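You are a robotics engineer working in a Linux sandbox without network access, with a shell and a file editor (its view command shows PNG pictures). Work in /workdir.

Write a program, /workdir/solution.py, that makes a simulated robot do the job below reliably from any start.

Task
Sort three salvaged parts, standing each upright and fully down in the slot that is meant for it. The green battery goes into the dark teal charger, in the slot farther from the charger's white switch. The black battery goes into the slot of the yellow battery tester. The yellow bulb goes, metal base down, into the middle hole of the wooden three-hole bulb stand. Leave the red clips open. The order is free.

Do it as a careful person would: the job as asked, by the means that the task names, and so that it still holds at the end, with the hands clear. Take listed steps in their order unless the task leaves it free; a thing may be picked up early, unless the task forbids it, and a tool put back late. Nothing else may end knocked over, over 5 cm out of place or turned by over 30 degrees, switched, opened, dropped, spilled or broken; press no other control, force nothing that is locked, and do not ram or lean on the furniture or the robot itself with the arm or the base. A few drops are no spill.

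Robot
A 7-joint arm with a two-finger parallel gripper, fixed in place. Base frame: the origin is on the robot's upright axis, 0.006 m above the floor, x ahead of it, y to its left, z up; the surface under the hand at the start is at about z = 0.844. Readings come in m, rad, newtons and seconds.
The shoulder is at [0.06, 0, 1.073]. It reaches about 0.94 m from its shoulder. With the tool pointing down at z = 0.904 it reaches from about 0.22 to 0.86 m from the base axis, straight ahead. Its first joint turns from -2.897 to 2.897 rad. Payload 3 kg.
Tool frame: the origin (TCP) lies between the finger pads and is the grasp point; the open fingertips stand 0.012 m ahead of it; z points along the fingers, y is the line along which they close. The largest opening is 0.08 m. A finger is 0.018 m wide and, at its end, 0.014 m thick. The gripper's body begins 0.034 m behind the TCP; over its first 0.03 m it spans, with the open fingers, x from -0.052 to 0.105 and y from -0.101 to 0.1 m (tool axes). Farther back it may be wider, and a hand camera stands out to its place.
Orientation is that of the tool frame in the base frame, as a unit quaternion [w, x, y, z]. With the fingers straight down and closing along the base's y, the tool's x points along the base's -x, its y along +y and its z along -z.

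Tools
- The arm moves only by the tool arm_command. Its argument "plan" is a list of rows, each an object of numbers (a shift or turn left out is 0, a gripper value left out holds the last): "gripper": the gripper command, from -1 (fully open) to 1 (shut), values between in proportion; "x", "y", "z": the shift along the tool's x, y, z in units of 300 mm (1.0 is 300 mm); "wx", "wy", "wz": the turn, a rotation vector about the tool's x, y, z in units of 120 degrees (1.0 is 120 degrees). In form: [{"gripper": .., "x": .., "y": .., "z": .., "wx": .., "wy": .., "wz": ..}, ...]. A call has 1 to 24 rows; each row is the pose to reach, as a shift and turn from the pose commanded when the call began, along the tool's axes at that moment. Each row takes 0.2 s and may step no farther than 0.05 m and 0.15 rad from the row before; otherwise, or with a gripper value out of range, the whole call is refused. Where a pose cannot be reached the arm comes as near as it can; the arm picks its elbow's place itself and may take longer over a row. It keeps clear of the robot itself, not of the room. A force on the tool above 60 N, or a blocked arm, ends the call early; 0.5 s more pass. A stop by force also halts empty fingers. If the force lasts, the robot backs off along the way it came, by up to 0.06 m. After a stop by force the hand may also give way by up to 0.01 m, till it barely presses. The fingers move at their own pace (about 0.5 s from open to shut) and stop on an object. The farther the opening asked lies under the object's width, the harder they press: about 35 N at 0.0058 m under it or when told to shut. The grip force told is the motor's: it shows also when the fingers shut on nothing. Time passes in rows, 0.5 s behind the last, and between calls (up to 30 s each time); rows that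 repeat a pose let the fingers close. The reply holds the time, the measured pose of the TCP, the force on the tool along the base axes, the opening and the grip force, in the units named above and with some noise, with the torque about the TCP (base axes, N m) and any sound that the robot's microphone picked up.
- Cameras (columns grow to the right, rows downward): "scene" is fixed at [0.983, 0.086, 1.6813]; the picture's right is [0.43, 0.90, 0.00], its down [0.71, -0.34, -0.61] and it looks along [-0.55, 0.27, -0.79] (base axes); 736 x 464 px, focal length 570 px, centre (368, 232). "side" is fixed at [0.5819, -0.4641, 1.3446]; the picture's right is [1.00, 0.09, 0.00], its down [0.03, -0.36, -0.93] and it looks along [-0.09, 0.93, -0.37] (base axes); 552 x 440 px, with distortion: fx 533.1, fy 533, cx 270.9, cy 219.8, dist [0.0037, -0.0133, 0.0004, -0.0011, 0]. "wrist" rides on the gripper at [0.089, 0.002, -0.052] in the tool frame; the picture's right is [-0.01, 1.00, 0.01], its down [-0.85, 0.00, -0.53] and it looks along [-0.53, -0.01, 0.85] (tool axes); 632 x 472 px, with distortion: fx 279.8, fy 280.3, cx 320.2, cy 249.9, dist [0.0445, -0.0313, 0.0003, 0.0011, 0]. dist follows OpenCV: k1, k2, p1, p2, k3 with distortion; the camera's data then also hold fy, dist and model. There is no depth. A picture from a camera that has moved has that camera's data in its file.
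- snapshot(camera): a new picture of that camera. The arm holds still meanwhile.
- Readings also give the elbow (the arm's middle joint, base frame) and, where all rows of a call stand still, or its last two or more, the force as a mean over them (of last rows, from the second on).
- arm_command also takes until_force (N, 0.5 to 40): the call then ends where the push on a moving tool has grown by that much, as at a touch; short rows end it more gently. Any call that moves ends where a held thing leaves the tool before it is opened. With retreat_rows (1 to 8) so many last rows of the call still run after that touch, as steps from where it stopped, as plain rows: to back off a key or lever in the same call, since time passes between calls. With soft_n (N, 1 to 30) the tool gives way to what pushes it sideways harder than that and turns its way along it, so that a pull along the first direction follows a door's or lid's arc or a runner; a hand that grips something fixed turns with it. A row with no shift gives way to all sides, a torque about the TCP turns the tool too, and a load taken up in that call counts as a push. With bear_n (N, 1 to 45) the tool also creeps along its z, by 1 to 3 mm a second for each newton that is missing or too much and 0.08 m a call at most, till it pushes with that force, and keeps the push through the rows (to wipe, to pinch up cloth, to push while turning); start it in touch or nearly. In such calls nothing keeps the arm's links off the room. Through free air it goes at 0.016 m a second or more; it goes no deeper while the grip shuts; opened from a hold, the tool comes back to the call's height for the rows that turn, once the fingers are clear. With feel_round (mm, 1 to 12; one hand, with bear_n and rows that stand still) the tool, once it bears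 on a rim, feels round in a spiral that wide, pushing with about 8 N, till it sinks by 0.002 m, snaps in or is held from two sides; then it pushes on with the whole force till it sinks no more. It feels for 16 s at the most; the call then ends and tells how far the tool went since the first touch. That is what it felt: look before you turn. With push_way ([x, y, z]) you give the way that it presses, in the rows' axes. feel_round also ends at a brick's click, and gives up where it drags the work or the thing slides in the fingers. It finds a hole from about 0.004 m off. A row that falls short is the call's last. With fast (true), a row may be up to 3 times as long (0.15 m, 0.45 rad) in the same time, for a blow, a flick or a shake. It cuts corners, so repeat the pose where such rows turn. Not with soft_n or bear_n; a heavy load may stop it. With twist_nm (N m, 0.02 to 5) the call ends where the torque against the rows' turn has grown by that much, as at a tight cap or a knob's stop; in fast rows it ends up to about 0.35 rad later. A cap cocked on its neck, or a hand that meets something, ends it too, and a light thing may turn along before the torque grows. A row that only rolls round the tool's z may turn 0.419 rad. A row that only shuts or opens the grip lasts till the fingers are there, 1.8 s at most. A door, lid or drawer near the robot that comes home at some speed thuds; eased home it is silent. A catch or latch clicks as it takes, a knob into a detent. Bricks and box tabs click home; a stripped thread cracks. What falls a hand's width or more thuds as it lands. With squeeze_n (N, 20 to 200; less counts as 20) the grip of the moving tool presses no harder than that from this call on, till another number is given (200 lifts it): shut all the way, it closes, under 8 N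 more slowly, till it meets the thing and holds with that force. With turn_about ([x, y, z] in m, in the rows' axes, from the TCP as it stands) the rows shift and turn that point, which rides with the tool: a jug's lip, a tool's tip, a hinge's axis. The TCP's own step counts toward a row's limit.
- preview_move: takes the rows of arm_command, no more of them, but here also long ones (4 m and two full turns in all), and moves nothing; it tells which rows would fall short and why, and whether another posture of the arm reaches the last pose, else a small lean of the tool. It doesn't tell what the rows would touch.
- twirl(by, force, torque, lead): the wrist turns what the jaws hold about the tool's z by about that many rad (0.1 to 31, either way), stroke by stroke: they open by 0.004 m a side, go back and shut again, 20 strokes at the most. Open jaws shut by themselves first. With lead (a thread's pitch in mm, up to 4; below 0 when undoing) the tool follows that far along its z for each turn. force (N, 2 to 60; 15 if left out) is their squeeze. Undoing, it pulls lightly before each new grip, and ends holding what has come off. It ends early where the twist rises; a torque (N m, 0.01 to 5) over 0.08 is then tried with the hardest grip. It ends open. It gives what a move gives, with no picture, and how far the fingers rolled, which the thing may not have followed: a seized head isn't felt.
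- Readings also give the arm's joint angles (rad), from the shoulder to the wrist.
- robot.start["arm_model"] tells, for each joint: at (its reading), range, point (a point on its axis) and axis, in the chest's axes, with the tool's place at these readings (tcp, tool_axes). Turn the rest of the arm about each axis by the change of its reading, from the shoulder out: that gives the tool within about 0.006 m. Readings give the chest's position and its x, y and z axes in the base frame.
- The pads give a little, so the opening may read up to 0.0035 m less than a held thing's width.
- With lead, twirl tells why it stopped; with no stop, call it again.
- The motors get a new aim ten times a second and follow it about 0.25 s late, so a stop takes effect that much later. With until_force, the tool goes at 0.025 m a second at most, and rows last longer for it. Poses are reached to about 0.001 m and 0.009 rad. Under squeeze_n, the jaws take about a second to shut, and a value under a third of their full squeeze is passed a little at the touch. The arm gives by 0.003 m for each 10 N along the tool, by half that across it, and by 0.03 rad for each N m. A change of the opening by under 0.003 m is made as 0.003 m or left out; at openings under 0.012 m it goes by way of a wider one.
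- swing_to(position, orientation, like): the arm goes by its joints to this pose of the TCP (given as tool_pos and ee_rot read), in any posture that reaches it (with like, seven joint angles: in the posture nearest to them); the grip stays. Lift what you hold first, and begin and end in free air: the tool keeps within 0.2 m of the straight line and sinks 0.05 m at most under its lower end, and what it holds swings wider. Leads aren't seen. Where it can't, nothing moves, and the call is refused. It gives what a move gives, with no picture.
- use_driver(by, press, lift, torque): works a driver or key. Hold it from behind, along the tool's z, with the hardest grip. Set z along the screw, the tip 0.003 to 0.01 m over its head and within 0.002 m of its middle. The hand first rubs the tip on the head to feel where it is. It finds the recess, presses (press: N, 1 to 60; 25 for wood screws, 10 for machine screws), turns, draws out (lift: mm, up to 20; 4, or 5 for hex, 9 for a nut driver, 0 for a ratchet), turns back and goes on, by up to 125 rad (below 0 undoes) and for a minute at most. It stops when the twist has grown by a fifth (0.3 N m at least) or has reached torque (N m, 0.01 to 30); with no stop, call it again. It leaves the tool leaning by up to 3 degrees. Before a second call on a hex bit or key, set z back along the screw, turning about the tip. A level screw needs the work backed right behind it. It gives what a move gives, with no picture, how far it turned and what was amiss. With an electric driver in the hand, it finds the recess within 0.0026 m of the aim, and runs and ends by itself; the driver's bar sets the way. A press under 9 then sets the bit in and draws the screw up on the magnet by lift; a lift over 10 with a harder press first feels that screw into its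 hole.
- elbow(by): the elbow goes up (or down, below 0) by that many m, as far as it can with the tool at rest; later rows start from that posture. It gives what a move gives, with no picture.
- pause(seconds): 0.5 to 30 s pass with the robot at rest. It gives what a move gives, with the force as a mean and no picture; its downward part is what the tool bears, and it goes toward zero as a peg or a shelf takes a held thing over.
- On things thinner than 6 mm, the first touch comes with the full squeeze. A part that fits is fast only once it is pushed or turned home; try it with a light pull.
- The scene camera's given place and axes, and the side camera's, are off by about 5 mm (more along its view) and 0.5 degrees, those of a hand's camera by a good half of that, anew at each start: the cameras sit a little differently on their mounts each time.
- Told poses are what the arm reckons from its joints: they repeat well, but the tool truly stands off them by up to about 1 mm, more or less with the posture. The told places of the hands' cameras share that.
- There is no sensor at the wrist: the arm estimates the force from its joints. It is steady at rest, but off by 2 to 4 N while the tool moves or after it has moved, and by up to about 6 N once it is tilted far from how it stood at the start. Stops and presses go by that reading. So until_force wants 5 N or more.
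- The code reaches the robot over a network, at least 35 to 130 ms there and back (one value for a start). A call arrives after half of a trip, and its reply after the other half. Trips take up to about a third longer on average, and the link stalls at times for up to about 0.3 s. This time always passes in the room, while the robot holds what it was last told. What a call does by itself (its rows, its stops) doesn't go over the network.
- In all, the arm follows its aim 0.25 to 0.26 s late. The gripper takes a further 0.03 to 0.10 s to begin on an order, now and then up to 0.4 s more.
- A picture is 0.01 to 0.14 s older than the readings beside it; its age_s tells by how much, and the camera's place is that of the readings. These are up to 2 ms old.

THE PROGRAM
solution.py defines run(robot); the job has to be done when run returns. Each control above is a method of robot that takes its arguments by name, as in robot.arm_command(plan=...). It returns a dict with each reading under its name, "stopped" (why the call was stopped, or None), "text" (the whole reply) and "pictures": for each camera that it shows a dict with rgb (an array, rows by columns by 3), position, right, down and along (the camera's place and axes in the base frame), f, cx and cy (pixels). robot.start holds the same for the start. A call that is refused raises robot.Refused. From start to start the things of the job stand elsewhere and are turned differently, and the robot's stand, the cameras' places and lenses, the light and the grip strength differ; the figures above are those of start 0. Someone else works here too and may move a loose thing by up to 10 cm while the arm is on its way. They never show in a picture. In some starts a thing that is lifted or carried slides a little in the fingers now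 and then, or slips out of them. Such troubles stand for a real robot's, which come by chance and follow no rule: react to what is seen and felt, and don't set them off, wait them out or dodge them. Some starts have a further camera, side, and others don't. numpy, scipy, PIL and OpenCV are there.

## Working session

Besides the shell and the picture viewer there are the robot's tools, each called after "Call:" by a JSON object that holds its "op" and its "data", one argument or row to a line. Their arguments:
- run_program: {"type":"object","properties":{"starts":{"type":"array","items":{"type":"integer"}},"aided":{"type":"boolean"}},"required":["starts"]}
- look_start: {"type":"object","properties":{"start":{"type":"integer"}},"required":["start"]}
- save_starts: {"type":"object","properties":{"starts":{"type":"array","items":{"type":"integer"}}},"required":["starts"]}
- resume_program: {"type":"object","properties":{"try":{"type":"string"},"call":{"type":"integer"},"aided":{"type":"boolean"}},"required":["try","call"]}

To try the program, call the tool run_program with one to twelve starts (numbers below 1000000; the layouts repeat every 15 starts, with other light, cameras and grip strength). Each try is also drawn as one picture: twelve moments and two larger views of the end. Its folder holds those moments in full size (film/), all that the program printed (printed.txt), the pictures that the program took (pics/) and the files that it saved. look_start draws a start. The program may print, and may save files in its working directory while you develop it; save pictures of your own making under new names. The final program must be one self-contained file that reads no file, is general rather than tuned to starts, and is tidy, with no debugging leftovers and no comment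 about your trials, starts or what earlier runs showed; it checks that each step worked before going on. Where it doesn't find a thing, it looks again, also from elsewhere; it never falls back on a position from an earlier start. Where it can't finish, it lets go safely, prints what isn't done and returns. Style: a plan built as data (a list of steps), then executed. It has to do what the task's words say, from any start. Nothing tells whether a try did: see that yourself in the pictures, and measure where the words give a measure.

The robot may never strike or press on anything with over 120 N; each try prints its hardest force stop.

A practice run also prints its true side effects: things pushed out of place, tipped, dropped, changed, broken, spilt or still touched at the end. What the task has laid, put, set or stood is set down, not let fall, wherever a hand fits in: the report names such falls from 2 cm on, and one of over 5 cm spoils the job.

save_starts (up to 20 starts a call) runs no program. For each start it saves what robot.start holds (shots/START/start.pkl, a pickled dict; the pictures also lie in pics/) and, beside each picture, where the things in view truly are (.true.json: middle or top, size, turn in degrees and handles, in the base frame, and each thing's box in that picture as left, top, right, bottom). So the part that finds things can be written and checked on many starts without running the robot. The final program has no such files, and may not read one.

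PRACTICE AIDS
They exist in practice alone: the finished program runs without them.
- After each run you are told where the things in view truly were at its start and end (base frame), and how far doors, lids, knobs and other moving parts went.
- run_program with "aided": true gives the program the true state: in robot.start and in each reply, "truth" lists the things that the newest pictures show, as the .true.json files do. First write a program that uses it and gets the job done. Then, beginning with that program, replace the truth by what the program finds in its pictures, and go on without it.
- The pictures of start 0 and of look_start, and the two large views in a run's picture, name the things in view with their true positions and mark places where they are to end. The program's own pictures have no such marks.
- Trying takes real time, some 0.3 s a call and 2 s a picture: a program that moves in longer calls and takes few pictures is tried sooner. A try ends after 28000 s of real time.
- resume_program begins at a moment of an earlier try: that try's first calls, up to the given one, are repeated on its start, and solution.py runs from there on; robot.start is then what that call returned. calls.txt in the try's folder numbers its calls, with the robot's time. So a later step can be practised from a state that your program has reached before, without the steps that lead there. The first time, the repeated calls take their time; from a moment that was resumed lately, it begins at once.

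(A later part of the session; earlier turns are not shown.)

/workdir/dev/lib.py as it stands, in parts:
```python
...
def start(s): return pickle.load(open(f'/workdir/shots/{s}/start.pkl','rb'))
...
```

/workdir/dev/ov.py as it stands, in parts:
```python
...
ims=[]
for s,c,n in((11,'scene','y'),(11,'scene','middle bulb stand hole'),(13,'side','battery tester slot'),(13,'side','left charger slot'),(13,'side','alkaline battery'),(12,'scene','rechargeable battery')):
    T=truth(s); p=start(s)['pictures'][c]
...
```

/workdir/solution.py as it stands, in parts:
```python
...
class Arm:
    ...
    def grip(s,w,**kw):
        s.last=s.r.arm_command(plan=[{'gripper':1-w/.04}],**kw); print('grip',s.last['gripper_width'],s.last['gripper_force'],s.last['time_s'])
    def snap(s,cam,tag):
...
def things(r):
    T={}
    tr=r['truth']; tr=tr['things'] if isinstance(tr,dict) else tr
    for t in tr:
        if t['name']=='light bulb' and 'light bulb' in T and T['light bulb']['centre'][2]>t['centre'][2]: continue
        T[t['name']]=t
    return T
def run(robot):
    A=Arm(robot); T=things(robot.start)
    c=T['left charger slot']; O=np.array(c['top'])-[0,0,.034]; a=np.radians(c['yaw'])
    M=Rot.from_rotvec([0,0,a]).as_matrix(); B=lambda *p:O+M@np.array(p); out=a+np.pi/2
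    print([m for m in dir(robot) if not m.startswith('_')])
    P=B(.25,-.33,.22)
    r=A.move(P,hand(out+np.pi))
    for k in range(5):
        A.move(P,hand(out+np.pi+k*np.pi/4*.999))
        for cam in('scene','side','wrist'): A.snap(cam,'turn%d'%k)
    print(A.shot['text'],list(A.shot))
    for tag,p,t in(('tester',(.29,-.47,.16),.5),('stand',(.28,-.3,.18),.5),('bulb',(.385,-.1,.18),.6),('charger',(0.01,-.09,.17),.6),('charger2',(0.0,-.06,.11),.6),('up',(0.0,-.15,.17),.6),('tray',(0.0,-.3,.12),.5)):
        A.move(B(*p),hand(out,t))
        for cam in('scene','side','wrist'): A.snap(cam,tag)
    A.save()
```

View /workdir/dev/m1.png

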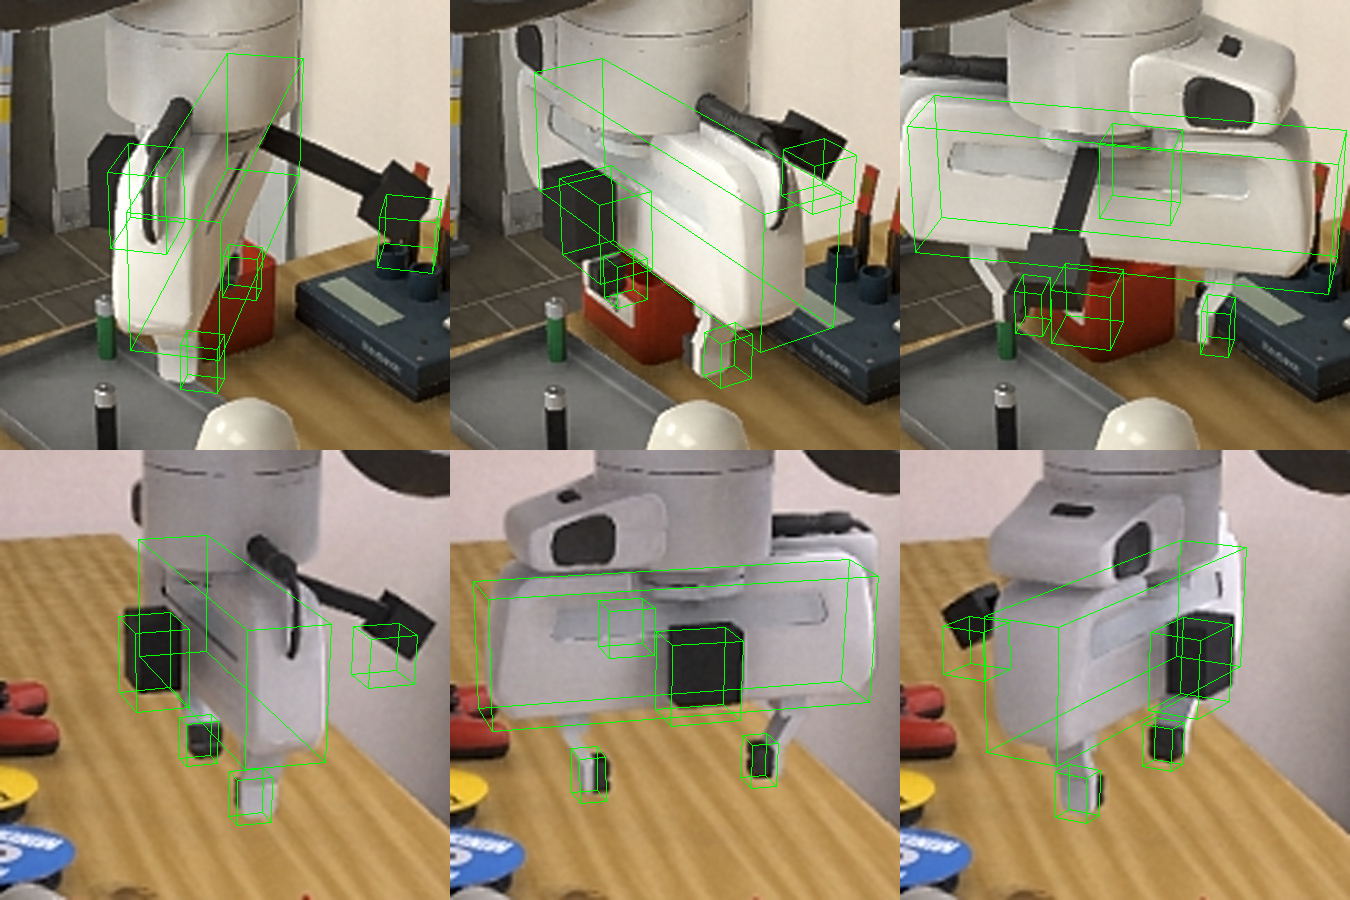

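View /workdir/dev/m2.png

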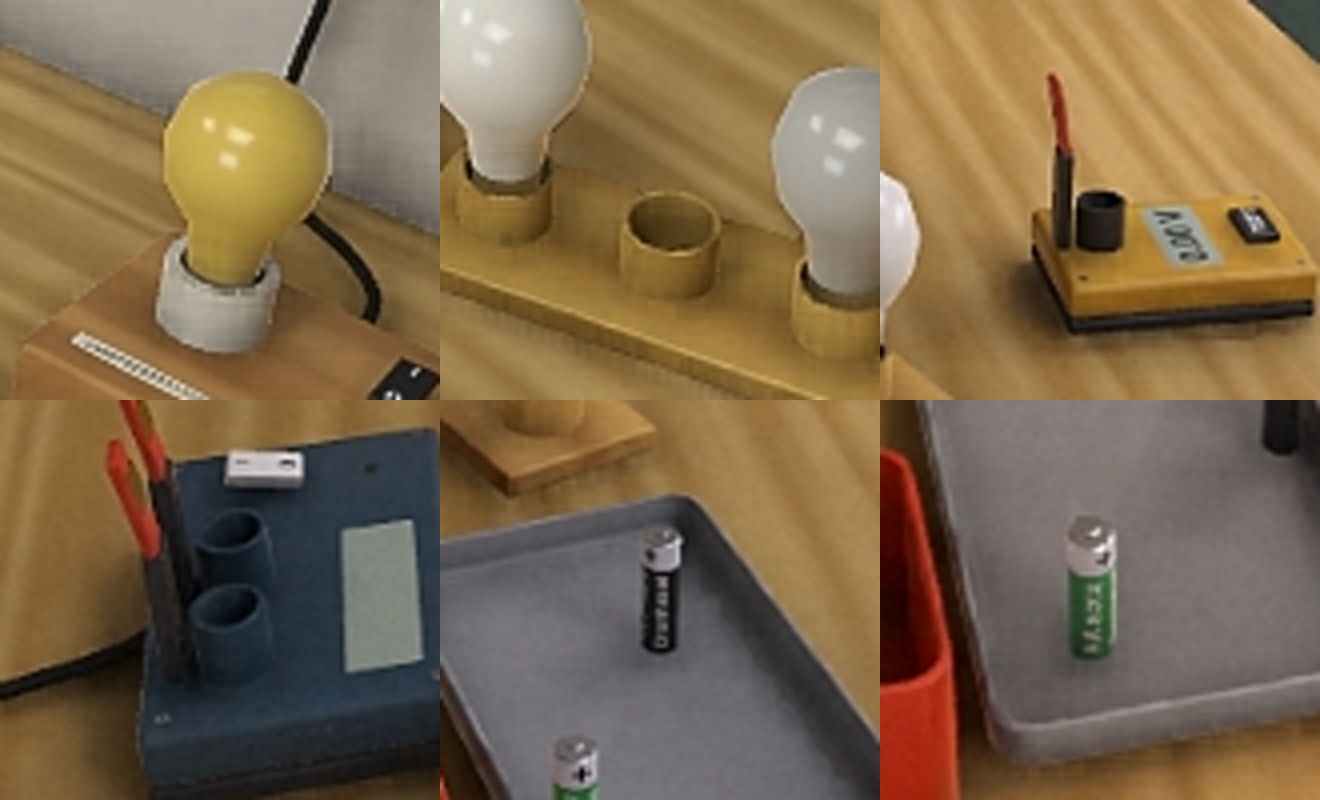

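```bash
mkdir -p /workdir/dev/parts; cd /workdir/dev/parts; cat > a_head.py <<'E'
"""Stands two batteries and a bulb upright in the holders meant for them."""
import itertools
from collections import namedtuple

import cv2
import numpy as np
from scipy import ndimage
from scipy.optimize import least_squares
from scipy.spatial.transform import Rotation

UP = np.array([0.0, 0.0, 1.0])
Pose = namedtuple("Pose", "p R")


class Trouble(Exception):
    """A step did not work out."""


# ---------------------------------------------------------------- geometry

def unit(v):
    return v / np.linalg.norm(v, axis=-1, keepdims=True)


def turn(vector):
    """The rotation matrix of a rotation vector."""
    return cv2.Rodrigues(np.asarray(vector, float))[0]


def turn_vector(matrix):
    return Rotation.from_matrix(matrix).as_rotvec()


def heading(angle):
    return np.array([np.cos(angle), np.sin(angle), 0.0])


def bearing(v):
    return np.arctan2(v[1], v[0])


def shifted(pose, by):
    return Pose(pose.p + by, pose.R)


def hand_axes(yaw, pitch=0.0, roll=0.0):
    """Fingers down with the camera toward yaw; pitch raises the camera, roll a finger."""
    x = heading(yaw)
    return np.column_stack([x, np.cross(-UP, x), -UP]) @ turn([0, pitch, 0]) @ turn([roll, 0, 0])


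def beads(a, b, radius, gap):
    """Spheres (x, y, z, radius) strung from a to b."""
    count = int(np.ceil(np.linalg.norm(np.subtract(b, a)) / gap)) + 1
    return np.column_stack([np.linspace(a, b, count), np.full(count, radius)])


def slab(corner, side_a, side_b, radius, gap):
    """Spheres that cover a rectangle."""
    return np.vstack([beads(s[:3], s[:3] + side_b, radius, gap)
                      for s in beads(corner, np.add(corner, side_a), radius, gap)])


def placed(spheres, pose):
    return np.column_stack([spheres[:, :3] @ pose.R.T + pose.p, spheres[:, 3]])


E
cat > b_arm.py <<'E'
# ---------------------------------------------------------------- the arm

class Kinematics:
    """Forward and inverse kinematics from the robot's own arm model."""

    LEAST_ELBOW_BEND = 0.68
    LIMIT_MARGIN = 0.08

    def __init__(self, start):
        model = start["arm_model"]
        chest = Pose(np.array(start["chest position"]), np.array(start["chest axes"]).T)
        self.zero = np.array(model["at"])
        self.points = np.array(model["point"]) @ chest.R.T + chest.p
        self.axes = unit(np.array(model["axis"]) @ chest.R.T)
        self.tool = Pose(chest.R @ model["tcp"] + chest.p, chest.R @ np.array(model["tool_axes"]).T)
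        self.shoulder = self.points[0]
        self.low, self.high = (np.array(model["range"]) + [self.LIMIT_MARGIN, -self.LIMIT_MARGIN]).T
        self.low[3] = self.LEAST_ELBOW_BEND

    def forward(self, joints):
        """The tool's pose, and a point on and the direction of each joint's axis."""
        R, p = np.eye(3), np.zeros(3)
        points, axes = [], []
        for point, axis, angle in zip(self.points, self.axes, joints - self.zero):
            points.append(R @ point + p)
            axes.append(R @ axis)
            R = R @ turn(axis * angle)
            p = points[-1] - R @ point
        return Pose(R @ self.tool.p + p, R @ self.tool.R), np.array(points), np.array(axes)

    def inverse(self, pose, seed=None):
        """Joint angles with the elbow up that reach the pose, or None."""
        if seed is None:
            toward = bearing(pose.p - 0.25 * pose.R[:, 2] - self.shoulder)
            seed = np.array([toward, 0.3, 0.0, 1.9, 0.0, 0.9, 0.0])
            x = self.forward(seed)[0].R.T @ pose.R[:, 0]
            middle = (self.low[6] + self.high[6]) / 2
            seed[6] = middle + (bearing(x) - middle + np.pi) % (2 * np.pi) - np.pi
        joints = np.clip(seed, self.low, self.high)
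        for _ in range(40):
            at, points, axes = self.forward(joints)
            miss = np.r_[pose.p - at.p, 0.3 * turn_vector(pose.R @ at.R.T)]
            if np.linalg.norm(miss) < 2e-4:
                return joints
            jacobian = np.vstack([np.cross(axes, at.p - points).T, 0.3 * axes.T])
            ease = np.array([1, 1, 0.03, 1, 1, 1, 1.0])
            for _ in range(2):
                step = ease * (jacobian.T @ np.linalg.solve(jacobian * ease @ jacobian.T + 1e-4 * np.eye(6), miss))
                ease[(joints <= self.low) & (step < 0) | (joints >= self.high) & (step > 0)] = 0
            joints = np.clip(joints + step * min(1, 0.4 / np.abs(step).max()), self.low, self.high)
        return None


def hand_boxes(opening):
    """The hand as boxes (least and greatest corner) in the tool frame."""
    half = opening / 2
    boxes = [((-0.021, -0.103, -0.06), (0.021, 0.103, -0.035)),
             ((-0.031, -0.103, -0.125), (0.031, 0.103, -0.06)),
             ((-0.052, -0.02, -0.085), (0.0, 0.02, -0.04)),
             ((0.0, -0.015, -0.105), (0.085, 0.015, -0.065)),
             ((0.074, -0.02, -0.085), (0.12, 0.02, -0.04))]
    for side in (1, -1):
        for outer, back, front in ((0.014, -0.012, 0.012), (0.026, -0.04, -0.012)):
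            near, far = sorted((side * half, side * (half + outer)))
            boxes.append(((-0.009, near, back), (0.009, far, front)))
    return np.array(boxes)


class Room:
    """What the arm has to keep off: spheres, and the table top."""

    def __init__(self, spheres, table):
        self.spheres, self.table = spheres, table

    def hand_gap(self, pose, opening):
        boxes = hand_boxes(opening)
        middle, half = boxes.mean(axis=1), (boxes[:, 1] - boxes[:, 0]) / 2
        above = pose.p[2] + (middle @ pose.R[2] - half @ np.abs(pose.R[2])).min() - self.table
        near = self.spheres[np.linalg.norm(self.spheres[:, :3] - pose.p, axis=1) < 0.25]
        local = (near[:, :3] - pose.p) @ pose.R
        outside = np.maximum(np.abs(local[:, None] - middle) - half, 0)
        return (np.linalg.norm(outside, axis=2).min(axis=1) - near[:, 3]).min(initial=above)

    def spheres_gap(self, spheres):
        apart = np.linalg.norm(spheres[:, None, :3] - self.spheres[:, :3], axis=2)
        above = (spheres[:, 2] - spheres[:, 3]).min() - self.table
        return (apart - spheres[:, 3:] - self.spheres[:, 3]).min(initial=above)

    def links_gap(self, kinematics, joints):
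        tool, points, axes = kinematics.forward(joints)
        wrist, back = points[5], -tool.R[:, 2]
        return self.spheres_gap(np.vstack([
            beads(tool.p + 0.15 * back, tool.p + 0.26 * back, 0.052, 0.03),
            beads(wrist - 0.05 * axes[5], wrist + 0.05 * axes[5], 0.06, 0.05),
            beads(wrist, points[3], 0.065, 0.08),
            placed(np.array([[0.04, -0.04, -0.135, 0.035], [0.0, -0.06, -0.135, 0.035]]), tool)]))


class Arm:
    """Moves the robot and keeps its latest readings."""

    OPEN = 0.08

    def __init__(self, robot):
        self.robot = robot
        self.kinematics = Kinematics(robot.start)
        self.reply = robot.start
        self.aim = self.pose

    @property
    def pose(self):
        w, x, y, z = self.reply["ee_rot"]
        return Pose(np.array(self.reply["tool_pos"]), Rotation.from_quat([x, y, z, w]).as_matrix())

    @property
    def joints(self):
        return np.array(self.reply["joint angles"])

    @property
    def opening(self):
        return self.reply["gripper_width"]

    @property
    def force(self):
        return np.array(self.reply["wrist_force"])

    def call(self, control, aim, **arguments):
        """Runs one control; tells why it was stopped, if it was."""
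        try:
            self.reply = getattr(self.robot, control)(**arguments)
        except self.robot.Refused as refusal:
            raise Trouble(f"the robot refused a move ({refusal})") from refusal
        self.aim = self.pose if self.reply["stopped"] else aim
        return self.reply["stopped"]

    def line(self, goal, step=0.03, **options):
        """Goes straight to the goal, by the given length per row."""
        shift = self.aim.R.T @ (goal.p - self.aim.p)
        twist = turn_vector(self.aim.R.T @ goal.R)
        count = int(np.clip(np.ceil(max(np.linalg.norm(shift) / step, np.linalg.norm(twist) / 0.12)), 1, 24))
        whole = np.r_[shift / 0.3, twist / np.radians(120)]
        rows = [dict(zip(("x", "y", "z", "wx", "wy", "wz"), (whole * k / count).tolist()))
                for k in range(1, count + 1)]
        return self.call("arm_command", goal, plan=rows, **options)

    def swing(self, goal, joints):
        x, y, z, w = Rotation.from_matrix(goal.R).as_quat().tolist()
        return self.call("swing_to", goal, position=goal.p.tolist(), orientation=[w, x, y, z], like=joints.tolist())

    def fingers(self, opening, **options):
        command = float(np.clip(1 - 2 * opening / self.OPEN, -1, 1))
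        return self.call("arm_command", self.aim, plan=[{"gripper": command}] * 2, **options)

    def rest(self, seconds=0.5):
        return self.call("pause", self.aim, seconds=seconds)


E
cat > z_log.py <<'E'


import pickle, time
np.set_printoptions(precision=4, suppress=True, linewidth=200)
_run = run


class _Spy:
    def __init__(self, robot):
        self._r = robot; self.start = robot.start; self.Refused = robot.Refused; self.log = [("start", {}, robot.start)]
    def __getattr__(self, name):
        def call(**kw):
            r = getattr(self._r, name)(**kw); self.log.append((name, kw, r)); return r
        return call


_lines = []
def note(*a):
    _lines.append("[%d] " % (len(_spy.log) - 1) + " ".join(str(x) for x in a))


def run(robot):
    global _spy
    _spy = _Spy(robot)
    t = time.process_time()
    try:
        _run(_spy)
    finally:
        for n, kw, r in _spy.log:
            for p in r.get("pictures", {}).values():
                p["rgb"] = cv2.imencode(".png", p["rgb"])[1]
        pickle.dump(_spy.log, open("log.pkl", "wb"))
        open("notes.txt", "w").write("\n".join(_lines) + "\ncpu %.1f\n" % (time.process_time() - t))
E
cat > x_aided.py <<'E'
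class Aided:
    def __init__(s, robot):
        s.robot=robot; s.arm=Arm(robot); s.K=s.arm.kinematics; s.T={}; s.load=None; s.held=None
        s.take(robot.start,True)
    def take(s,r,first=False):
        bulbs=[t for t in r['truth'] if t['name']=='light bulb']
        for t in r['truth']:
            n=t['name']
            if n=='light bulb':
                if first and t['centre'][2]<max(b['centre'][2] for b in bulbs): continue
                if not first and 0.05<np.linalg.norm(np.array(t['centre'][:2])-s.T['middle bulb stand hole']['top'][:2])<.08 and t['foot_top_z'][0]<s.table+.015: continue
            k='centre' if 'centre' in t else 'top'
            if n in s.T and n!=s.held and 'disc' not in n and 'foot' not in n and np.linalg.norm(np.subtract(t[k],s.T[n][k]))>.003: note('MOVED',n,s.T[n][k],t[k],t.get('tilt'),s.T[n].get('yaw'),t.get('yaw'))
            if n==s.held:
                P=s.arm.pose; note('   inhand',(P.R.T@(t['centre']-P.p)*1e3).round(1),'tilt',t['tilt'],'w',s.arm.opening)
            s.T[n]=t
    def snap(s,cam='wrist'): s.take(s.robot.snapshot(camera=cam))
    def frame(s,n):
        t=s.T[n]; return Pose(np.array(t['top']),turn(UP*np.radians(t['yaw'])))
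    @property
    def table(s): return s.T['left charger slot']['top'][2]-.034
    def room(s,skip=None):
        C=s.frame('left charger slot'); Te=s.frame('battery tester slot'); St=s.frame('middle bulb stand hole')
        clip=np.vstack([slab([-.004,.0185,0],[.008,0,0],[0,0,.053],.004,.006),slab([-.004,.0185,.053],[.008,0,0],[0,.006,.031],.004,.006)])
        S=[placed(np.vstack([clip,clip+[.04,0,0,0],slab([-.03,-.07,-.01],[.15,0,0],[0,.1,0],.01,.02),slab([-.1,-.172,.03],[.086,0,0],[0,.073,0],.01,.015),
            slab([.03,.04,.3],[.5,0,0],[0,0,.3],.02,.03),slab([.03,.04,.3],[.5,0,0],[0,.15,0],.02,.03),slab([-.2,.17,0],[.9,0,0],[0,0,.3],.02,.04)]),C),
           placed(np.vstack([clip,slab([-.04,-.09,-.005],[.08,0,0],[0,.11,0],.01,.02)]),Te),placed(np.array([[.066,0,.076,.03],[-.066,0,.076,.03]]),St)]
        for n in('rechargeable battery','alkaline battery','light bulb'):
            if n in(skip,s.held): continue
            c=np.array(s.T[n]['centre'])
            S.append(beads(c-.022*UP,c+.022*UP,.008,.008) if n!='light bulb' else np.r_[c+.023*UP,.03][None])
        return Room(np.vstack(S),s.table)
    def gap(s,room,q):
        P=s.K.forward(q)[0]
        g=min(room.hand_gap(P,s.arm.opening),room.links_gap(s.K,q))
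        return g if s.load is None else min(g,room.spheres_gap(placed(s.load,P)))
    def chk(s,tag,st):
        a=s.arm; note(tag,'t',a.reply['time_s'],'err',((a.pose.p-a.aim.p)*1e3).round(1),(turn_vector(a.pose.R@a.aim.R.T)*1e3).round(),'F',a.force,'q',a.joints.round(2),'w',a.opening,a.reply['gripper_force'],st or '',[l for l in a.reply['text'].split('\n') if 'sound' in l or 'heard' in l] or '')
        if st and tag not in('down',): raise Trouble(tag+' '+str(st))
    def travel(s,goal):
        room=s.room(); a=s.arm
        def via(P,h,r):
            v=(P.p-s.K.shoulder)*[1,1,0]; n=np.linalg.norm(v)
            return Pose(P.p-v/n*max(0,n-r)+UP*max(0,s.table+h-P.p[2]),P.R)
        routes=[[goal]]
        for h,r in((.18,.78),(.24,.7),(.3,.6)):
            routes+=[[via(a.aim,h,r),goal],[via(goal,h,r),goal],[via(a.aim,h,r),via(goal,h,r),goal]]
        qg=s.K.inverse(goal)
        if qg is None: raise Trouble('no ik')
        need=min(.025,.8*s.gap(room,a.joints),.8*s.gap(room,qg))
        for route in routes:
            Q=[s.K.inverse(P) for P in route]
            if any(q is None for q in Q): continue
            if all(s.gap(room,q)>=need for u,v in zip([a.joints]+Q,Q) for q in np.linspace(u,v,2+int(np.abs(v-u).max()/.05))):
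                for P,q in zip(route,Q):
                    s.chk('swing',a.swing(P,q)); note('      wanted',q.round(2))
                return
        raise Trouble('no route')
    def view(s,X,dist,pref=0.,slant=0.):
        room=s.room(); out=bearing(X-s.K.shoulder); best=[]
        for yaw in np.arange(12)*np.pi/6:
          for pitch in(-.15,0,.2,.4,.6):
            for roll in(-.4,0,.4):
              R=hand_axes(out+yaw,pitch,roll)
              for b in(.2,.45):
                d=R@[-np.sin(b),0,np.cos(b)]
                want=-UP*np.cos(slant)+heading(out+pref)*np.sin(slant)
                best.append((np.linalg.norm(d-want)+.15*abs(pitch)+.2*abs(roll),Pose(X-dist*d-R@[.089,0,-.052],R)))
        for c,P in sorted(best,key=lambda b:b[0]):
            if room.hand_gap(P,s.arm.opening)<.03: continue
            q=s.K.inverse(P)
            if q is not None and s.gap(room,q)>.03:
                s.travel(P); s.snap(); return
        note('no view')
    def insert(s,n,put,depth):
        a=s.arm
        s.chk('hover',a.line(shifted(put,UP*(depth+.008)))); s.snap(); s.snap('scene')
        s.chk('down',a.line(shifted(put,-UP*.006),step=.004,until_force=7)); note('short by',(a.pose.p-put.p)*1e3); s.snap()
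        s.chk('rest',a.rest())
        s.chk('open',a.fingers(.04 if n!='light bulb' else .08)); s.held=None; s.load=None; s.snap()
        s.chk('back',a.line(shifted(a.aim,-.05*put.R[:,2]))); s.snap()
        s.chk('back',a.line(shifted(a.aim,-.03*put.R[:,2]+.03*UP))); s.snap()
    def battery(s,n,slot):
        a=s.arm; F=s.frame(slot); out=bearing(F.R[:,1])
        for pitch in np.radians([25,30,35,40,45]):
            put=Pose(F.p+.042*UP-.002*heading(out),hand_axes(out,pitch))
            if s.K.inverse(shifted(put,.01*heading(out))) is not None: break
        note(n,'pitch',np.degrees(pitch))
        for pref,sl in((0,.6),(1.5,.5)): s.view(np.array(s.T[n]['centre']),.2,pref,sl)
        s.chk('part',a.fingers(.04))
        for tr in range(3):
            room=s.room(n); c=np.array(s.T[n]['centre']); cand=[]
            for yaw in out+np.arange(-12,12)*np.pi/12:
                P=Pose(c+.017*UP-.002*heading(yaw),hand_axes(yaw,pitch)); q=s.K.inverse(P)
                if q is not None: cand.append((min(.025,s.gap(room,q))-.002*abs(yaw-out)-.002*abs(q[6]+2),yaw-out,P))
            g,y,P=max(cand,key=lambda c:c[0]); note('pick',g,y)
            s.travel(shifted(P,.06*UP)); s.snap()
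            if np.linalg.norm(c-s.T[n]['centre'])>.002: continue
            s.chk('desc',a.line(P,.015)); s.snap()
            if np.linalg.norm(c-s.T[n]['centre'])<.002: break
            s.chk('up',a.line(shifted(P,.06*UP)))
        s.chk('shut',a.fingers(0)); s.held=n; s.snap()
        u=P.R.T@UP; s.load=beads(-.04*u,0*u,.009,.01)
        s.chk('lift',a.line(shifted(P,.08*UP))); s.snap()
        F=s.frame(slot); out=bearing(F.R[:,1]); put=Pose(F.p+.042*UP-.002*heading(out),hand_axes(out,pitch))
        s.travel(shifted(put,.09*UP-.08*heading(out)+.03*F.R[:,0])); s.snap()
        F=s.frame(slot); out=bearing(F.R[:,1]); put=Pose(F.p+.042*UP-.002*heading(out),hand_axes(out,pitch))
        s.travel(shifted(put,.055*UP-.06*heading(out))); s.snap()
        s.chk('over',a.line(shifted(put,.04*UP-.02*heading(out))))
        s.insert(n,put,.022)
    def bulb(s):
        a=s.arm; n='light bulb'
        for pref,sl in((0,.7),(-1,.4)): s.view(np.array(s.T[n]['centre']),.24,pref,sl)
        c=np.array(s.T[n]['centre'])+.023*UP; out=bearing(c-s.K.shoulder); room=s.room(n)
        s.chk('part',a.fingers(.08))
        for roll in np.radians([15,18,21,24,27,30,33]):
            R=hand_axes(out+np.pi/2,0,-roll); P=Pose(c-.003*R[:,2],R); q=s.K.inverse(P)
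            if q is not None and room.links_gap(s.K,q)>.02: break
        note('roll',np.degrees(roll),R[:,2],room.links_gap(s.K,q))
        s.travel(shifted(P,-.07*R[:,2])); s.snap()
        s.chk('desc',a.line(P,.015)); s.snap()
        s.chk('shut',a.fingers(0)); s.held=n; s.snap(); s.snap('scene')
        u=P.R.T@UP; s.load=np.vstack([beads(-.065*u,0*u,.014,.01),[0,0,0,.03]])
        s.chk('lift',a.line(shifted(P,.033*UP),.006)); s.snap()
        s.chk('lift',a.line(shifted(P,.06*UP-.05*heading(out)))); s.snap()
        for pref,sl in((3.14,.3),(0,.1)): s.view(s.frame('middle bulb stand hole').p,.25,pref,sl)
        F=s.frame('middle bulb stand hole'); R=hand_axes(bearing(F.R[:,1])+np.pi/2,0,-roll); put=Pose(F.p+.076*UP-.003*R[:,2],R)
        note('put gap',s.room().hand_gap(put,.08))
        s.travel(shifted(put,.12*UP)); s.snap()
        s.insert(n,put,.022)
def run(robot):
    A=Aided(robot)
    for f,args in((A.battery,('rechargeable battery','left charger slot')),(A.battery,('alkaline battery','battery tester slot')),(A.bulb,())):
        try: f(*args)
        except Trouble as e:
            print('trouble',args,e); note(A.arm.reply['text']); A.arm.rest(2); A.snap(); A.snap('scene'); A.held=None; A.load=None
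            A.arm.fingers(.08); A.arm.line(shifted(A.arm.aim,-.06*A.arm.aim.R[:,2]))
E
cat a_head.py b_arm.py x_aided.py z_log.py > ../../solution.py
```

```text
(no output)
```

Call:
{"op": "run_program", "data": {
  "starts": [0],
  "aided": true
}}

```text
start 0: the program ran to its end; ended at 101 s after 96 calls; force stops 0; side effects: none; picture: runs/005_start0/film.png
truly, at the start (base frame, m): rechargeable battery middle [0.437, 0.399, 0.873], turned -157.0 degrees; left charger slot top [0.54, 0.675, 0.878], turned -40.0 degrees; alkaline battery middle [0.448, 0.493, 0.873], turned -30.0 degrees; battery tester slot top [0.507, 0.186, 0.872], turned -46.0 degrees; light bulb middle [0.833, 0.427, 0.937], turned -40.0 degrees; middle bulb stand hole top [0.6, 0.318, 0.856], turned -53.0 degrees; battery tray middle [0.407, 0.465, 0.854], turned -24.0 degrees; light bulb middle [0.56, 0.37, 0.909], turned -53.0 degrees; used battery box middle [0.41, 0.608, 0.88], turned -40.0 degrees; battery tester clip middle [0.523, 0.201, 0.94], turned to 100.0 degrees (shut 0.0, open 100.0); battery tester button middle [0.453, 0.134, 0.875], slid to -0.0 (shut 0.0, open 0.003); light bulb middle [0.64, 0.265, 0.909], turned -53.0 degrees; left charger clip middle [0.553, 0.692, 0.946], turned to 100.0 degrees (shut 0.0, open 100.0); battery tester middle [0.481, 0.161, 0.883], turned -46.0 degrees; right charger clip middle [0.584, 0.666, 0.946], turned to 100.0 degrees (shut 0.0, open 100.0); bulb stand middle [0.6, 0.318, 0.861], turned -53.0 degrees
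truly, at the end (base frame, m): rechargeable battery middle [0.54, 0.675, 0.903], turned -142.0 degrees; left charger slot top [0.54, 0.675, 0.878], turned -40.0 degrees; alkaline battery middle [0.508, 0.187, 0.897], turned -45.0 degrees; battery tester slot top [0.507, 0.186, 0.872], turned -46.0 degrees; light bulb middle [0.606, 0.318, 0.909], turned -31.0 degrees; middle bulb stand hole top [0.604, 0.318, 0.856], turned -53.0 degrees; light bulb middle [0.564, 0.37, 0.909], turned -53.0 degrees; light bulb middle [0.644, 0.265, 0.909], turned -53.0 degrees; battery tester clip middle [0.523, 0.201, 0.94], turned to 100.0 degrees (shut 0.0, open 100.0); bulb stand middle [0.604, 0.318, 0.861], turned -53.0 degrees; battery tester middle [0.481, 0.161, 0.883], turned -46.0 degrees; battery tester button middle [0.453, 0.134, 0.875], slid to -0.0 (shut 0.0, open 0.003); game disc middle [0.742, 0.164, 0.866], turned -40.0 degrees; disc rest middle [0.742, 0.164, 0.855], turned -40.0 degrees; battery tray middle [0.407, 0.465, 0.854], turned -24.0 degrees; bulb tester middle [0.85, 0.4, 0.877], turned -40.0 degrees
truly, parts that move: battery tester clip turns from 0 (shut) to 100 (open) degrees: 100 at the start, 100 to 100 on the way, 100 at the end; battery tester button slides from 0 (shut) to 3 (open) mm: -0 at the start, -0 to -0 on the way, -0 at the end; left charger clip turns from 0 (shut) to 100 (open) degrees: 100 at the start, 100 to 100 on the way, 100 at the end; right charger clip turns from 0 (shut) to 100 (open) degrees: 100 at the start, 100 to 100 on the way, 100 at the end; battery charger switch turns from -12 (shut) to 12 (open) degrees: -12 at the start, -12 to -12 on the way, -12 at the end; blue cabinet drawer in the fifth row and first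 col slides from 0 (shut) to 95 (open) mm: 0 at the start, 0 to 0 on the way, 0 at the end; blue cabinet drawer in the fifth row and second co slides from 0 (shut) to 95 (open) mm: 0 at the start, 0 to 0 on the way, 0 at the end; blue cabinet drawer in the fifth row and fourth co slides from 0 (shut) to 95 (open) mm: 0 at the start, 0 to 0 on the way, 0 at the end
```

```bash
cd /workdir; cut -c1-190 runs/005_start0/notes.txt | sed 's/  */ /g'
```

```text
[0] rechargeable battery pitch 25.0
[1] swing t 2.2 err [-0.1 -0.2 -0.1] [2. 3. 1.] F [-1. 2. 1.3] q [ 0.9 -0.02 -0.09 2.34 0. 0.68 -0. ] w 0.08 0.1 
[1] wanted [ 0.81 -0.02 -0. 2.34 -0. 0.68 -0. ]
[3] swing t 5.1 err [-0. -0.2 -0.6] [-3. 3. 5.] F [-1.6 1.1 -0.9] q [ 0.84 0.09 -0.03 2.15 0. 0.91 -1.57] w 0.08 0.2 
[3] wanted [ 0.82 0.08 -0. 2.16 -0. 0.9 -1.57]
[5] part t 6.3 err [-0. -0.2 0.5] [-3. 3. 5.] F [-1.5 0.3 -1.4] q [ 0.84 0.08 -0.03 2.15 0. 0.91 -1.57] w 0.04 0.1 
[5] pick 0.024018707490095326 -0.26179938779914935
[6] swing t 8.5 err [ 0.2 -0.1 -0.1] [ 3. -1. 6.] F [-0.6 0.8 0.8] q [ 0.76 0.08 0.01 2.48 -0.43 0.16 -2.58] w 0.04 0.1 
[6] wanted [ 0.78 0.08 -0.01 2.48 -0.43 0.17 -2.57]
[8] desc t 9.9 err [-0.2 0.1 0.1] [ 2. -1. 1.] F [-2.3 1.5 0.6] q [ 0.87 0.24 -0.14 2.45 -0.71 0.02 -2.31] w 0.04 0.0 
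[10] shut t 11.1 err [-0.4 0.2 0.2] [ 2. -1. 1.] F [-2.3 1.2 -0.2] q [ 0.87 0.24 -0.14 2.45 -0.71 0.02 -2.31] w 0.0136 34.6 
[11] inhand [-6.1 -0.1 16.1] tilt 0 w 0.0136
[12] lift t 12.3 err [-0.1 -0.3 -0.7] [1. 1. 1.] F [-1.5 1. 0.1] q [ 0.7 0.03 0.08 2.48 -0.36 0.21 -2.63] w 0.0136 35.2 
[13] inhand [-5.4 0.7 15.5] tilt 0 w 0.0136
[14] swing t 14.4 err [-0.3 0.5 -0.2] [-1. -2. -5.] F [-2.6 0. -1.7] q [ 0.88 0.47 0.05 1.72 -0.09 0.52 -3.02] w 0.0136 35.5 
[14] wanted [ 0.92 0.47 -0. 1.72 -0.04 0.51 -3.06]
[15] inhand [-5.5 1.1 16. ] tilt 0 w 0.0136
[16] swing t 15.3 err [-0. 0.3 -0.1] [ 2. -1. 1.] F [-1.9 -0.8 -0.4] q [ 0.98 0.58 -0.02 1.63 -0.06 0.49 -3.01] w 0.0136 34.7 
[16] wanted [ 0.96 0.58 -0. 1.63 -0.08 0.49 -2.99]
[17] inhand [-5.8 -0.1 15.9] tilt 0 w 0.0136
[18] over t 16.4 err [ 0.1 -0.2 0.2] [ 2. -1. 1.] F [-2.8 -1.1 0.1] q [ 0.96 0.73 -0.01 1.42 -0.06 0.55 -3.02] w 0.0136 35.0 
[19] hover t 17.2 err [-0.5 -0.3 -0.1] [ 1. -2. 3.] F [-1.5 1. -1. ] q [ 0.96 0.82 -0. 1.3 -0.06 0.59 -3.02] w 0.0136 34.5 
[20] inhand [-5.6 0.9 16.1] tilt 0 w 0.0136
[21] inhand [-5.6 0.9 16.1] tilt 0 w 0.0136
[22] down t 20.1 err [0. 0. 0.] [0. 0. 0.] F [-1.8 0.6 0.3] q [ 0.95 0.87 0. 1.29 -0.07 0.55 -3.01] w 0.0136 35.2 stopped in row 10: the force on the tool changed by as much as was a
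[22] short by [0.3856 0.3321 0.6 ]
[23] inhand [-6.1 -0.1 16.6] tilt 0 w 0.0136
[24] rest t 21.2 err [0. 0. 0.] [-0. -0. 2.] F [-1.7 0.5 0. ] q [ 0.95 0.87 0. 1.29 -0.07 0.55 -3.01] w 0.0136 35.0 
[25] open t 22.3 err [0. 0. 0.1] [0. 0. 0.] F [-1.9 0.7 0. ] q [ 0.95 0.87 0. 1.29 -0.07 0.55 -3.01] w 0.0396 0.1 
[27] back t 23.5 err [-0.6 -0.2 -0.5] [-0. -0. 2.] F [-1.7 1.5 -0.5] q [ 0.95 0.72 0.02 1.42 -0.08 0.56 -3. ] w 0.0396 0.0 
[29] back t 24.6 err [-0.1 -0.7 -0. ] [0. 0. 0.] F [-1.5 0.7 -1.1] q [ 0.93 0.61 0.04 1.46 -0.09 0.64 -3. ] w 0.0396 0.1 
[30] alkaline battery pitch 25.0
[31] swing t 29.6 err [ 0.3 -0.1 0.2] [-4. 1. -1.] F [-1.1 0.9 -0.9] q [ 0.88 0.19 0.03 2.05 -0.01 0.75 0.01] w 0.0396 0.0 
[31] wanted [ 0.9 0.19 -0. 2.06 -0. 0.74 -0. ]
[33] swing t 32.6 err [-0.3 -0.4 0.3] [-4. 1. 0.] F [-1.5 0.4 -0.6] q [ 0.9 0.3 0.01 1.85 -0. 1. -1.56] w 0.0396 0.0 
[33] wanted [ 0.91 0.3 -0. 1.85 -0. 0.99 -1.57]
[35] part t 33.6 err [-0.5 -0.3 0.5] [-4. 1. -1.] F [-1.5 0.4 -0.5] q [ 0.9 0.3 0.01 1.85 -0. 1. -1.56] w 0.0396 0.1 
[35] pick 0.021361096177112376 0.26179938779914946
[36] swing t 36.9 err [0.3 0. 0.8] [-3. -5. -3.] F [-2. 0.9 -1.6] q [ 0.86 0.26 0.05 2.23 0.16 0.22 -3.41] w 0.0396 0.0 
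[36] wanted [ 0.91 0.26 0.01 2.23 0.21 0.22 -3.45]
[38] desc t 38.3 err [-0.4 0. -0.1] [-2. -2. -2.] F [-1.7 1. -0.1] q [ 0.76 0.39 0.14 2.23 0.05 0.09 -3.34] w 0.0396 0.0 
[40] shut t 39.5 err [-0.2 0. -0.1] [-2. -2. -2.] F [-1.3 0.9 -0.4] q [ 0.76 0.39 0.14 2.23 0.05 0.09 -3.34] w 0.0135 35.7 
[41] inhand [-5.3 0.1 16.2] tilt 0 w 0.0135
[42] lift t 40.7 err [-0.1 -0.7 -0.7] [-5. -1. -3.] F [-2.9 1.9 -1.3] q [ 0.72 0.22 0.19 2.23 0.05 0.26 -3.33] w 0.0135 35.8 
[43] inhand [-4. 0.5 16.1] tilt 0 w 0.0135
[44] swing t 41.8 err [-0.7 0.3 0.3] [-2. -2. -2.] F [-1.8 0.9 -0.8] q [ 0.85 0.13 0.05 2.19 0.11 0.39 -3.36] w 0.0135 35.0 
[44] wanted [ 0.9 0.13 0. 2.19 0.14 0.39 -3.38]
[45] swing t 43.9 err [-0.1 -0.1 -0.5] [ 3. -4. 5.] F [-1.2 1. 0.4] q [ 0.87 -0.53 -0.75 2.82 -0.26 0.36 -3.56] w 0.0135 34.5 
[45] wanted [ 0.86 -0.52 -0.73 2.82 -0.24 0.37 -3.57]
[46] inhand [-4.6 0.4 16.1] tilt 1 w 0.0135
[47] swing t 45.0 err [-0.3 -0.8 0.1] [ 2. -1. 4.] F [-2. 0.9 -0.6] q [ 0.96 -0.39 -0.74 2.85 -0.16 0.21 -3.55] w 0.0135 35.3 
[47] wanted [ 0.95 -0.38 -0.72 2.85 -0.13 0.21 -3.57]
[48] inhand [-4.4 -0. 15.7] tilt 1 w 0.0135
[49] over t 46.1 err [-0.6 0.2 -0.3] [ 2. -0. 1.] F [-3.3 -0.1 -0.6] q [ 1.31 -0.26 -1.02 2.75 -0.11 0.14 -3.54] w 0.0135 34.7 
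[50] hover t 47.0 err [-0.1 0.1 -0. ] [-1. 1. 3.] F [-2.4 1. 0.3] q [ 1.59 -0.21 -1.26 2.7 -0.04 0.12 -3.58] w 0.0135 35.3 
[51] inhand [-4.3 0.8 15.6] tilt 1 w 0.0135
[52] inhand [-4.3 0.8 15.6] tilt 1 w 0.0135
[53] down t 49.8 err [0. 0. 0.] [0. 0. 0.] F [-2.2 1.7 0.2] q [ 2.03 -0.24 -1.76 2.69 -0.29 0.03 -3.4 ] w 0.0135 35.1 stopped in row 10: the force on the tool changed by as much as was a
[53] short by [ 0.2387 0.1893 -0.7 ]
[54] inhand [-3.6 -0. 15.2] tilt 1 w 0.0135
[55] rest t 50.9 err [ 0.1 -0.1 0. ] [-1. -1. -2.] F [-2.4 1.7 0.4] q [ 2.03 -0.24 -1.76 2.69 -0.29 0.03 -3.4 ] w 0.0135 35.2 
[56] open t 52.0 err [ 0.1 -0.1 0. ] [0. 0. 0.] F [-2.4 1.7 0.3] q [ 2.03 -0.24 -1.76 2.69 -0.29 0.03 -3.4 ] w 0.0405 0.2 
[58] back t 53.1 err [-0.3 0.3 -0.4] [-1. -2. -2.] F [-1.5 1.1 -0.6] q [ 1.42 -0.35 -1.2 2.73 -0.49 0.19 -3.27] w 0.0405 0.1 
[60] back t 54.1 err [-0.1 -0.4 0.4] [-1. -1. -2.] F [-2.4 0.6 -1.2] q [ 1.2 -0.55 -0.97 2.72 -0.57 0.42 -3.2 ] w 0.0405 0.0 
[62] swing t 58.9 err [0.1 0.1 0.4] [ 1. 1. -2.] F [-2. 0.1 1.1] q [ 0.62 0.79 -0.01 0.96 -0.33 1.11 -0.28] w 0.0405 0.1 
[62] wanted [ 0.61 0.79 -0.01 0.96 -0.34 1.11 -0.28]
[63] MOVED wooden dowel [0.884, 0.475, 1.24] [0.919, 0.472, 1.24] 0 -26.0 -26.0
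[64] swing t 61.0 err [-0.2 0.1 -0.2] [-0. -2. -1.] F [-0.7 1.7 -0.5] q [ 0.62 0.31 -0.02 1.71 -0.4 0.85 -0.17] w 0.0405 0.0 
[64] wanted [ 0.61 0.31 -0.01 1.71 -0.4 0.85 -0.17]
[65] swing t 64.3 err [0. 0.1 0.2] [-2. -3. 4.] F [-1.3 0.6 0.7] q [ 0.61 0.48 0.03 1.57 -0.6 0.68 -2.09] w 0.0405 0.1 
[65] wanted [ 0.65 0.48 -0.01 1.57 -0.57 0.68 -2.11]
[67] part t 65.5 err [ 0. -0.1 0.2] [ 0. -3. 4.] F [-1.1 0.7 0.4] q [ 0.61 0.48 0.03 1.57 -0.6 0.68 -2.09] w 0.08 0.1 
[67] roll 27.0 [ 0.3974 0.2195 -0.891 ] 0.059249886035680585
[68] swing t 71.3 err [-0.2 0. -0.2] [-1. -1. 2.] F [-2.2 3.1 0. ] q [ 0.54 0.83 -0.05 1.1 0.05 0.74 1.55] w 0.08 0.1 
[68] wanted [ 0.5 0.83 -0. 1.1 -0. 0.74 1.57]
[69] MOVED wooden dowel [0.919, 0.472, 1.24] [0.884, 0.475, 1.24] 0 -26.0 -26.0
[70] desc t 72.9 err [-0.1 -0. 0.3] [-1. -1. 2.] F [-2.1 1.6 -0.3] q [ 0.53 1.09 -0.05 0.79 0.05 0.79 1.55] w 0.08 0.0 
[72] shut t 74.1 err [-0.3 -0. 0.8] [-2. -3. 2.] F [-0.9 1.2 2. ] q [ 0.53 1.09 -0.05 0.8 0.05 0.78 1.55] w 0.0604 35.0 
[73] inhand [ -0.4 -11.8 23.7] tilt 0 w 0.0604
[74] inhand [ -0.4 -11.8 23.7] tilt 0 w 0.0604
[75] lift t 76.0 err [-0.4 0.2 -1. ] [-2. -3. 2.] F [-1.3 0.5 -1.3] q [ 0.53 1.07 -0.05 0.75 0.05 0.85 1.55] w 0.0603 35.1 
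[76] inhand [ -1.1 -10.7 23.4] tilt 0 w 0.0603
[77] lift t 77.1 err [-0.3 0.5 0.2] [-2. -3. 2.] F [-2.2 1.3 0.3] q [ 0.51 0.74 -0.01 1.25 0.01 0.68 1.57] w 0.0603 34.3 
[78] inhand [ -0.7 -11.9 23. ] tilt 0 w 0.0603
[79] swing t 84.4 err [ 0.1 -0. 0.2] [ 1. -4. -2.] F [-1.7 -0.2 -1.1] q [ 0.42 0.14 0.12 1.96 -0.02 1.05 -3.13] w 0.0598 33.0 
[79] wanted [ 0.53 0.14 -0. 1.95 -0. 1.05 -3.14]
[80] inhand [-1.9 -9.2 25.2] tilt 23 w 0.0598
[81] swing t 89.5 err [0.4 0.2 0.1] [-2. 1. 4.] F [-2.6 -0.1 -0.9] q [ 0.54 0.38 -0.01 1.6 0. 1.16 -0.01] w 0.0598 33.1 
[81] wanted [ 0.53 0.38 -0. 1.61 -0. 1.15 -0. ]
[82] inhand [-2.1 -9.6 26.1] tilt 24 w 0.0598
[82] put gap 0.007639961290134587
[83] swing t 92.2 err [ 0.5 -0.5 0.2] [-1. -1. 7.] F [-0.6 2.1 -0.7] q [ 0.58 0.08 -0.05 2.19 0.14 0.41 1.33] w 0.0598 32.3 
[83] wanted [0.53 0.07 0. 2.19 0.13 0.41 1.35]
[84] inhand [ -1.9 -10. 26.2] tilt 4 w 0.0598
[85] hover t 93.6 err [-0.3 -0.5 -0.4] [-1. -3. -4.] F [-1.7 0.7 0.6] q [ 0.56 0.23 -0.01 2.25 0.22 0.2 1.26] w 0.0598 33.9 
[86] inhand [ -2.5 -10.4 25.4] tilt 4 w 0.0598
[87] inhand [ -2.5 -10.4 25.4] tilt 4 w 0.0598
[88] down t 96.3 err [0. 0. 0.] [0. 0. 0.] F [-1.3 0.1 0.4] q [0.49 0.29 0.06 2.25 0.2 0.14 1.28] w 0.0598 32.8 stopped in row 10: the force on the tool changed by as much as was asked; t
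[88] short by [0.1877 0.4197 2.027 ]
[89] inhand [ -2.8 -10.1 25.9] tilt 4 w 0.0598
[89] MOVED middle bulb stand hole [0.6, 0.318, 0.856] [0.604, 0.318, 0.856] None -53.0 -53.0
[89] MOVED bulb stand [0.6, 0.318, 0.861] [0.604, 0.318, 0.861] 0 -53.0 -53.0
[90] rest t 97.4 err [0. 0.1 0. ] [0. 0. 0.] F [-1.6 0.1 -0.1] q [0.49 0.29 0.06 2.25 0.2 0.14 1.28] w 0.0598 33.3 
[91] open t 98.6 err [ 0. 0.1 -0.1] [0. 0. 0.] F [-1.6 0. -0.3] q [0.49 0.29 0.06 2.25 0.2 0.14 1.28] w 0.0798 0.0 
[92] MOVED light bulb [0.603, 0.317, 0.909] [0.606, 0.318, 0.909] 0 -31.0 -31.0
[93] back t 99.6 err [-0.2 -0.6 -0.1] [ 1. 0. -3.] F [-1.7 0.9 -1.6] q [0.5 0.14 0.04 2.32 0.19 0.21 1.29] w 0.0798 0.1 
[95] back t 100.7 err [-0.6 -0.8 -0.2] [ 1. -3. -0.] F [-2.7 1.4 0.5] q [0.5 0. 0.03 2.33 0.15 0.34 1.32] w 0.0798 0.1 
cpu 2.5
```

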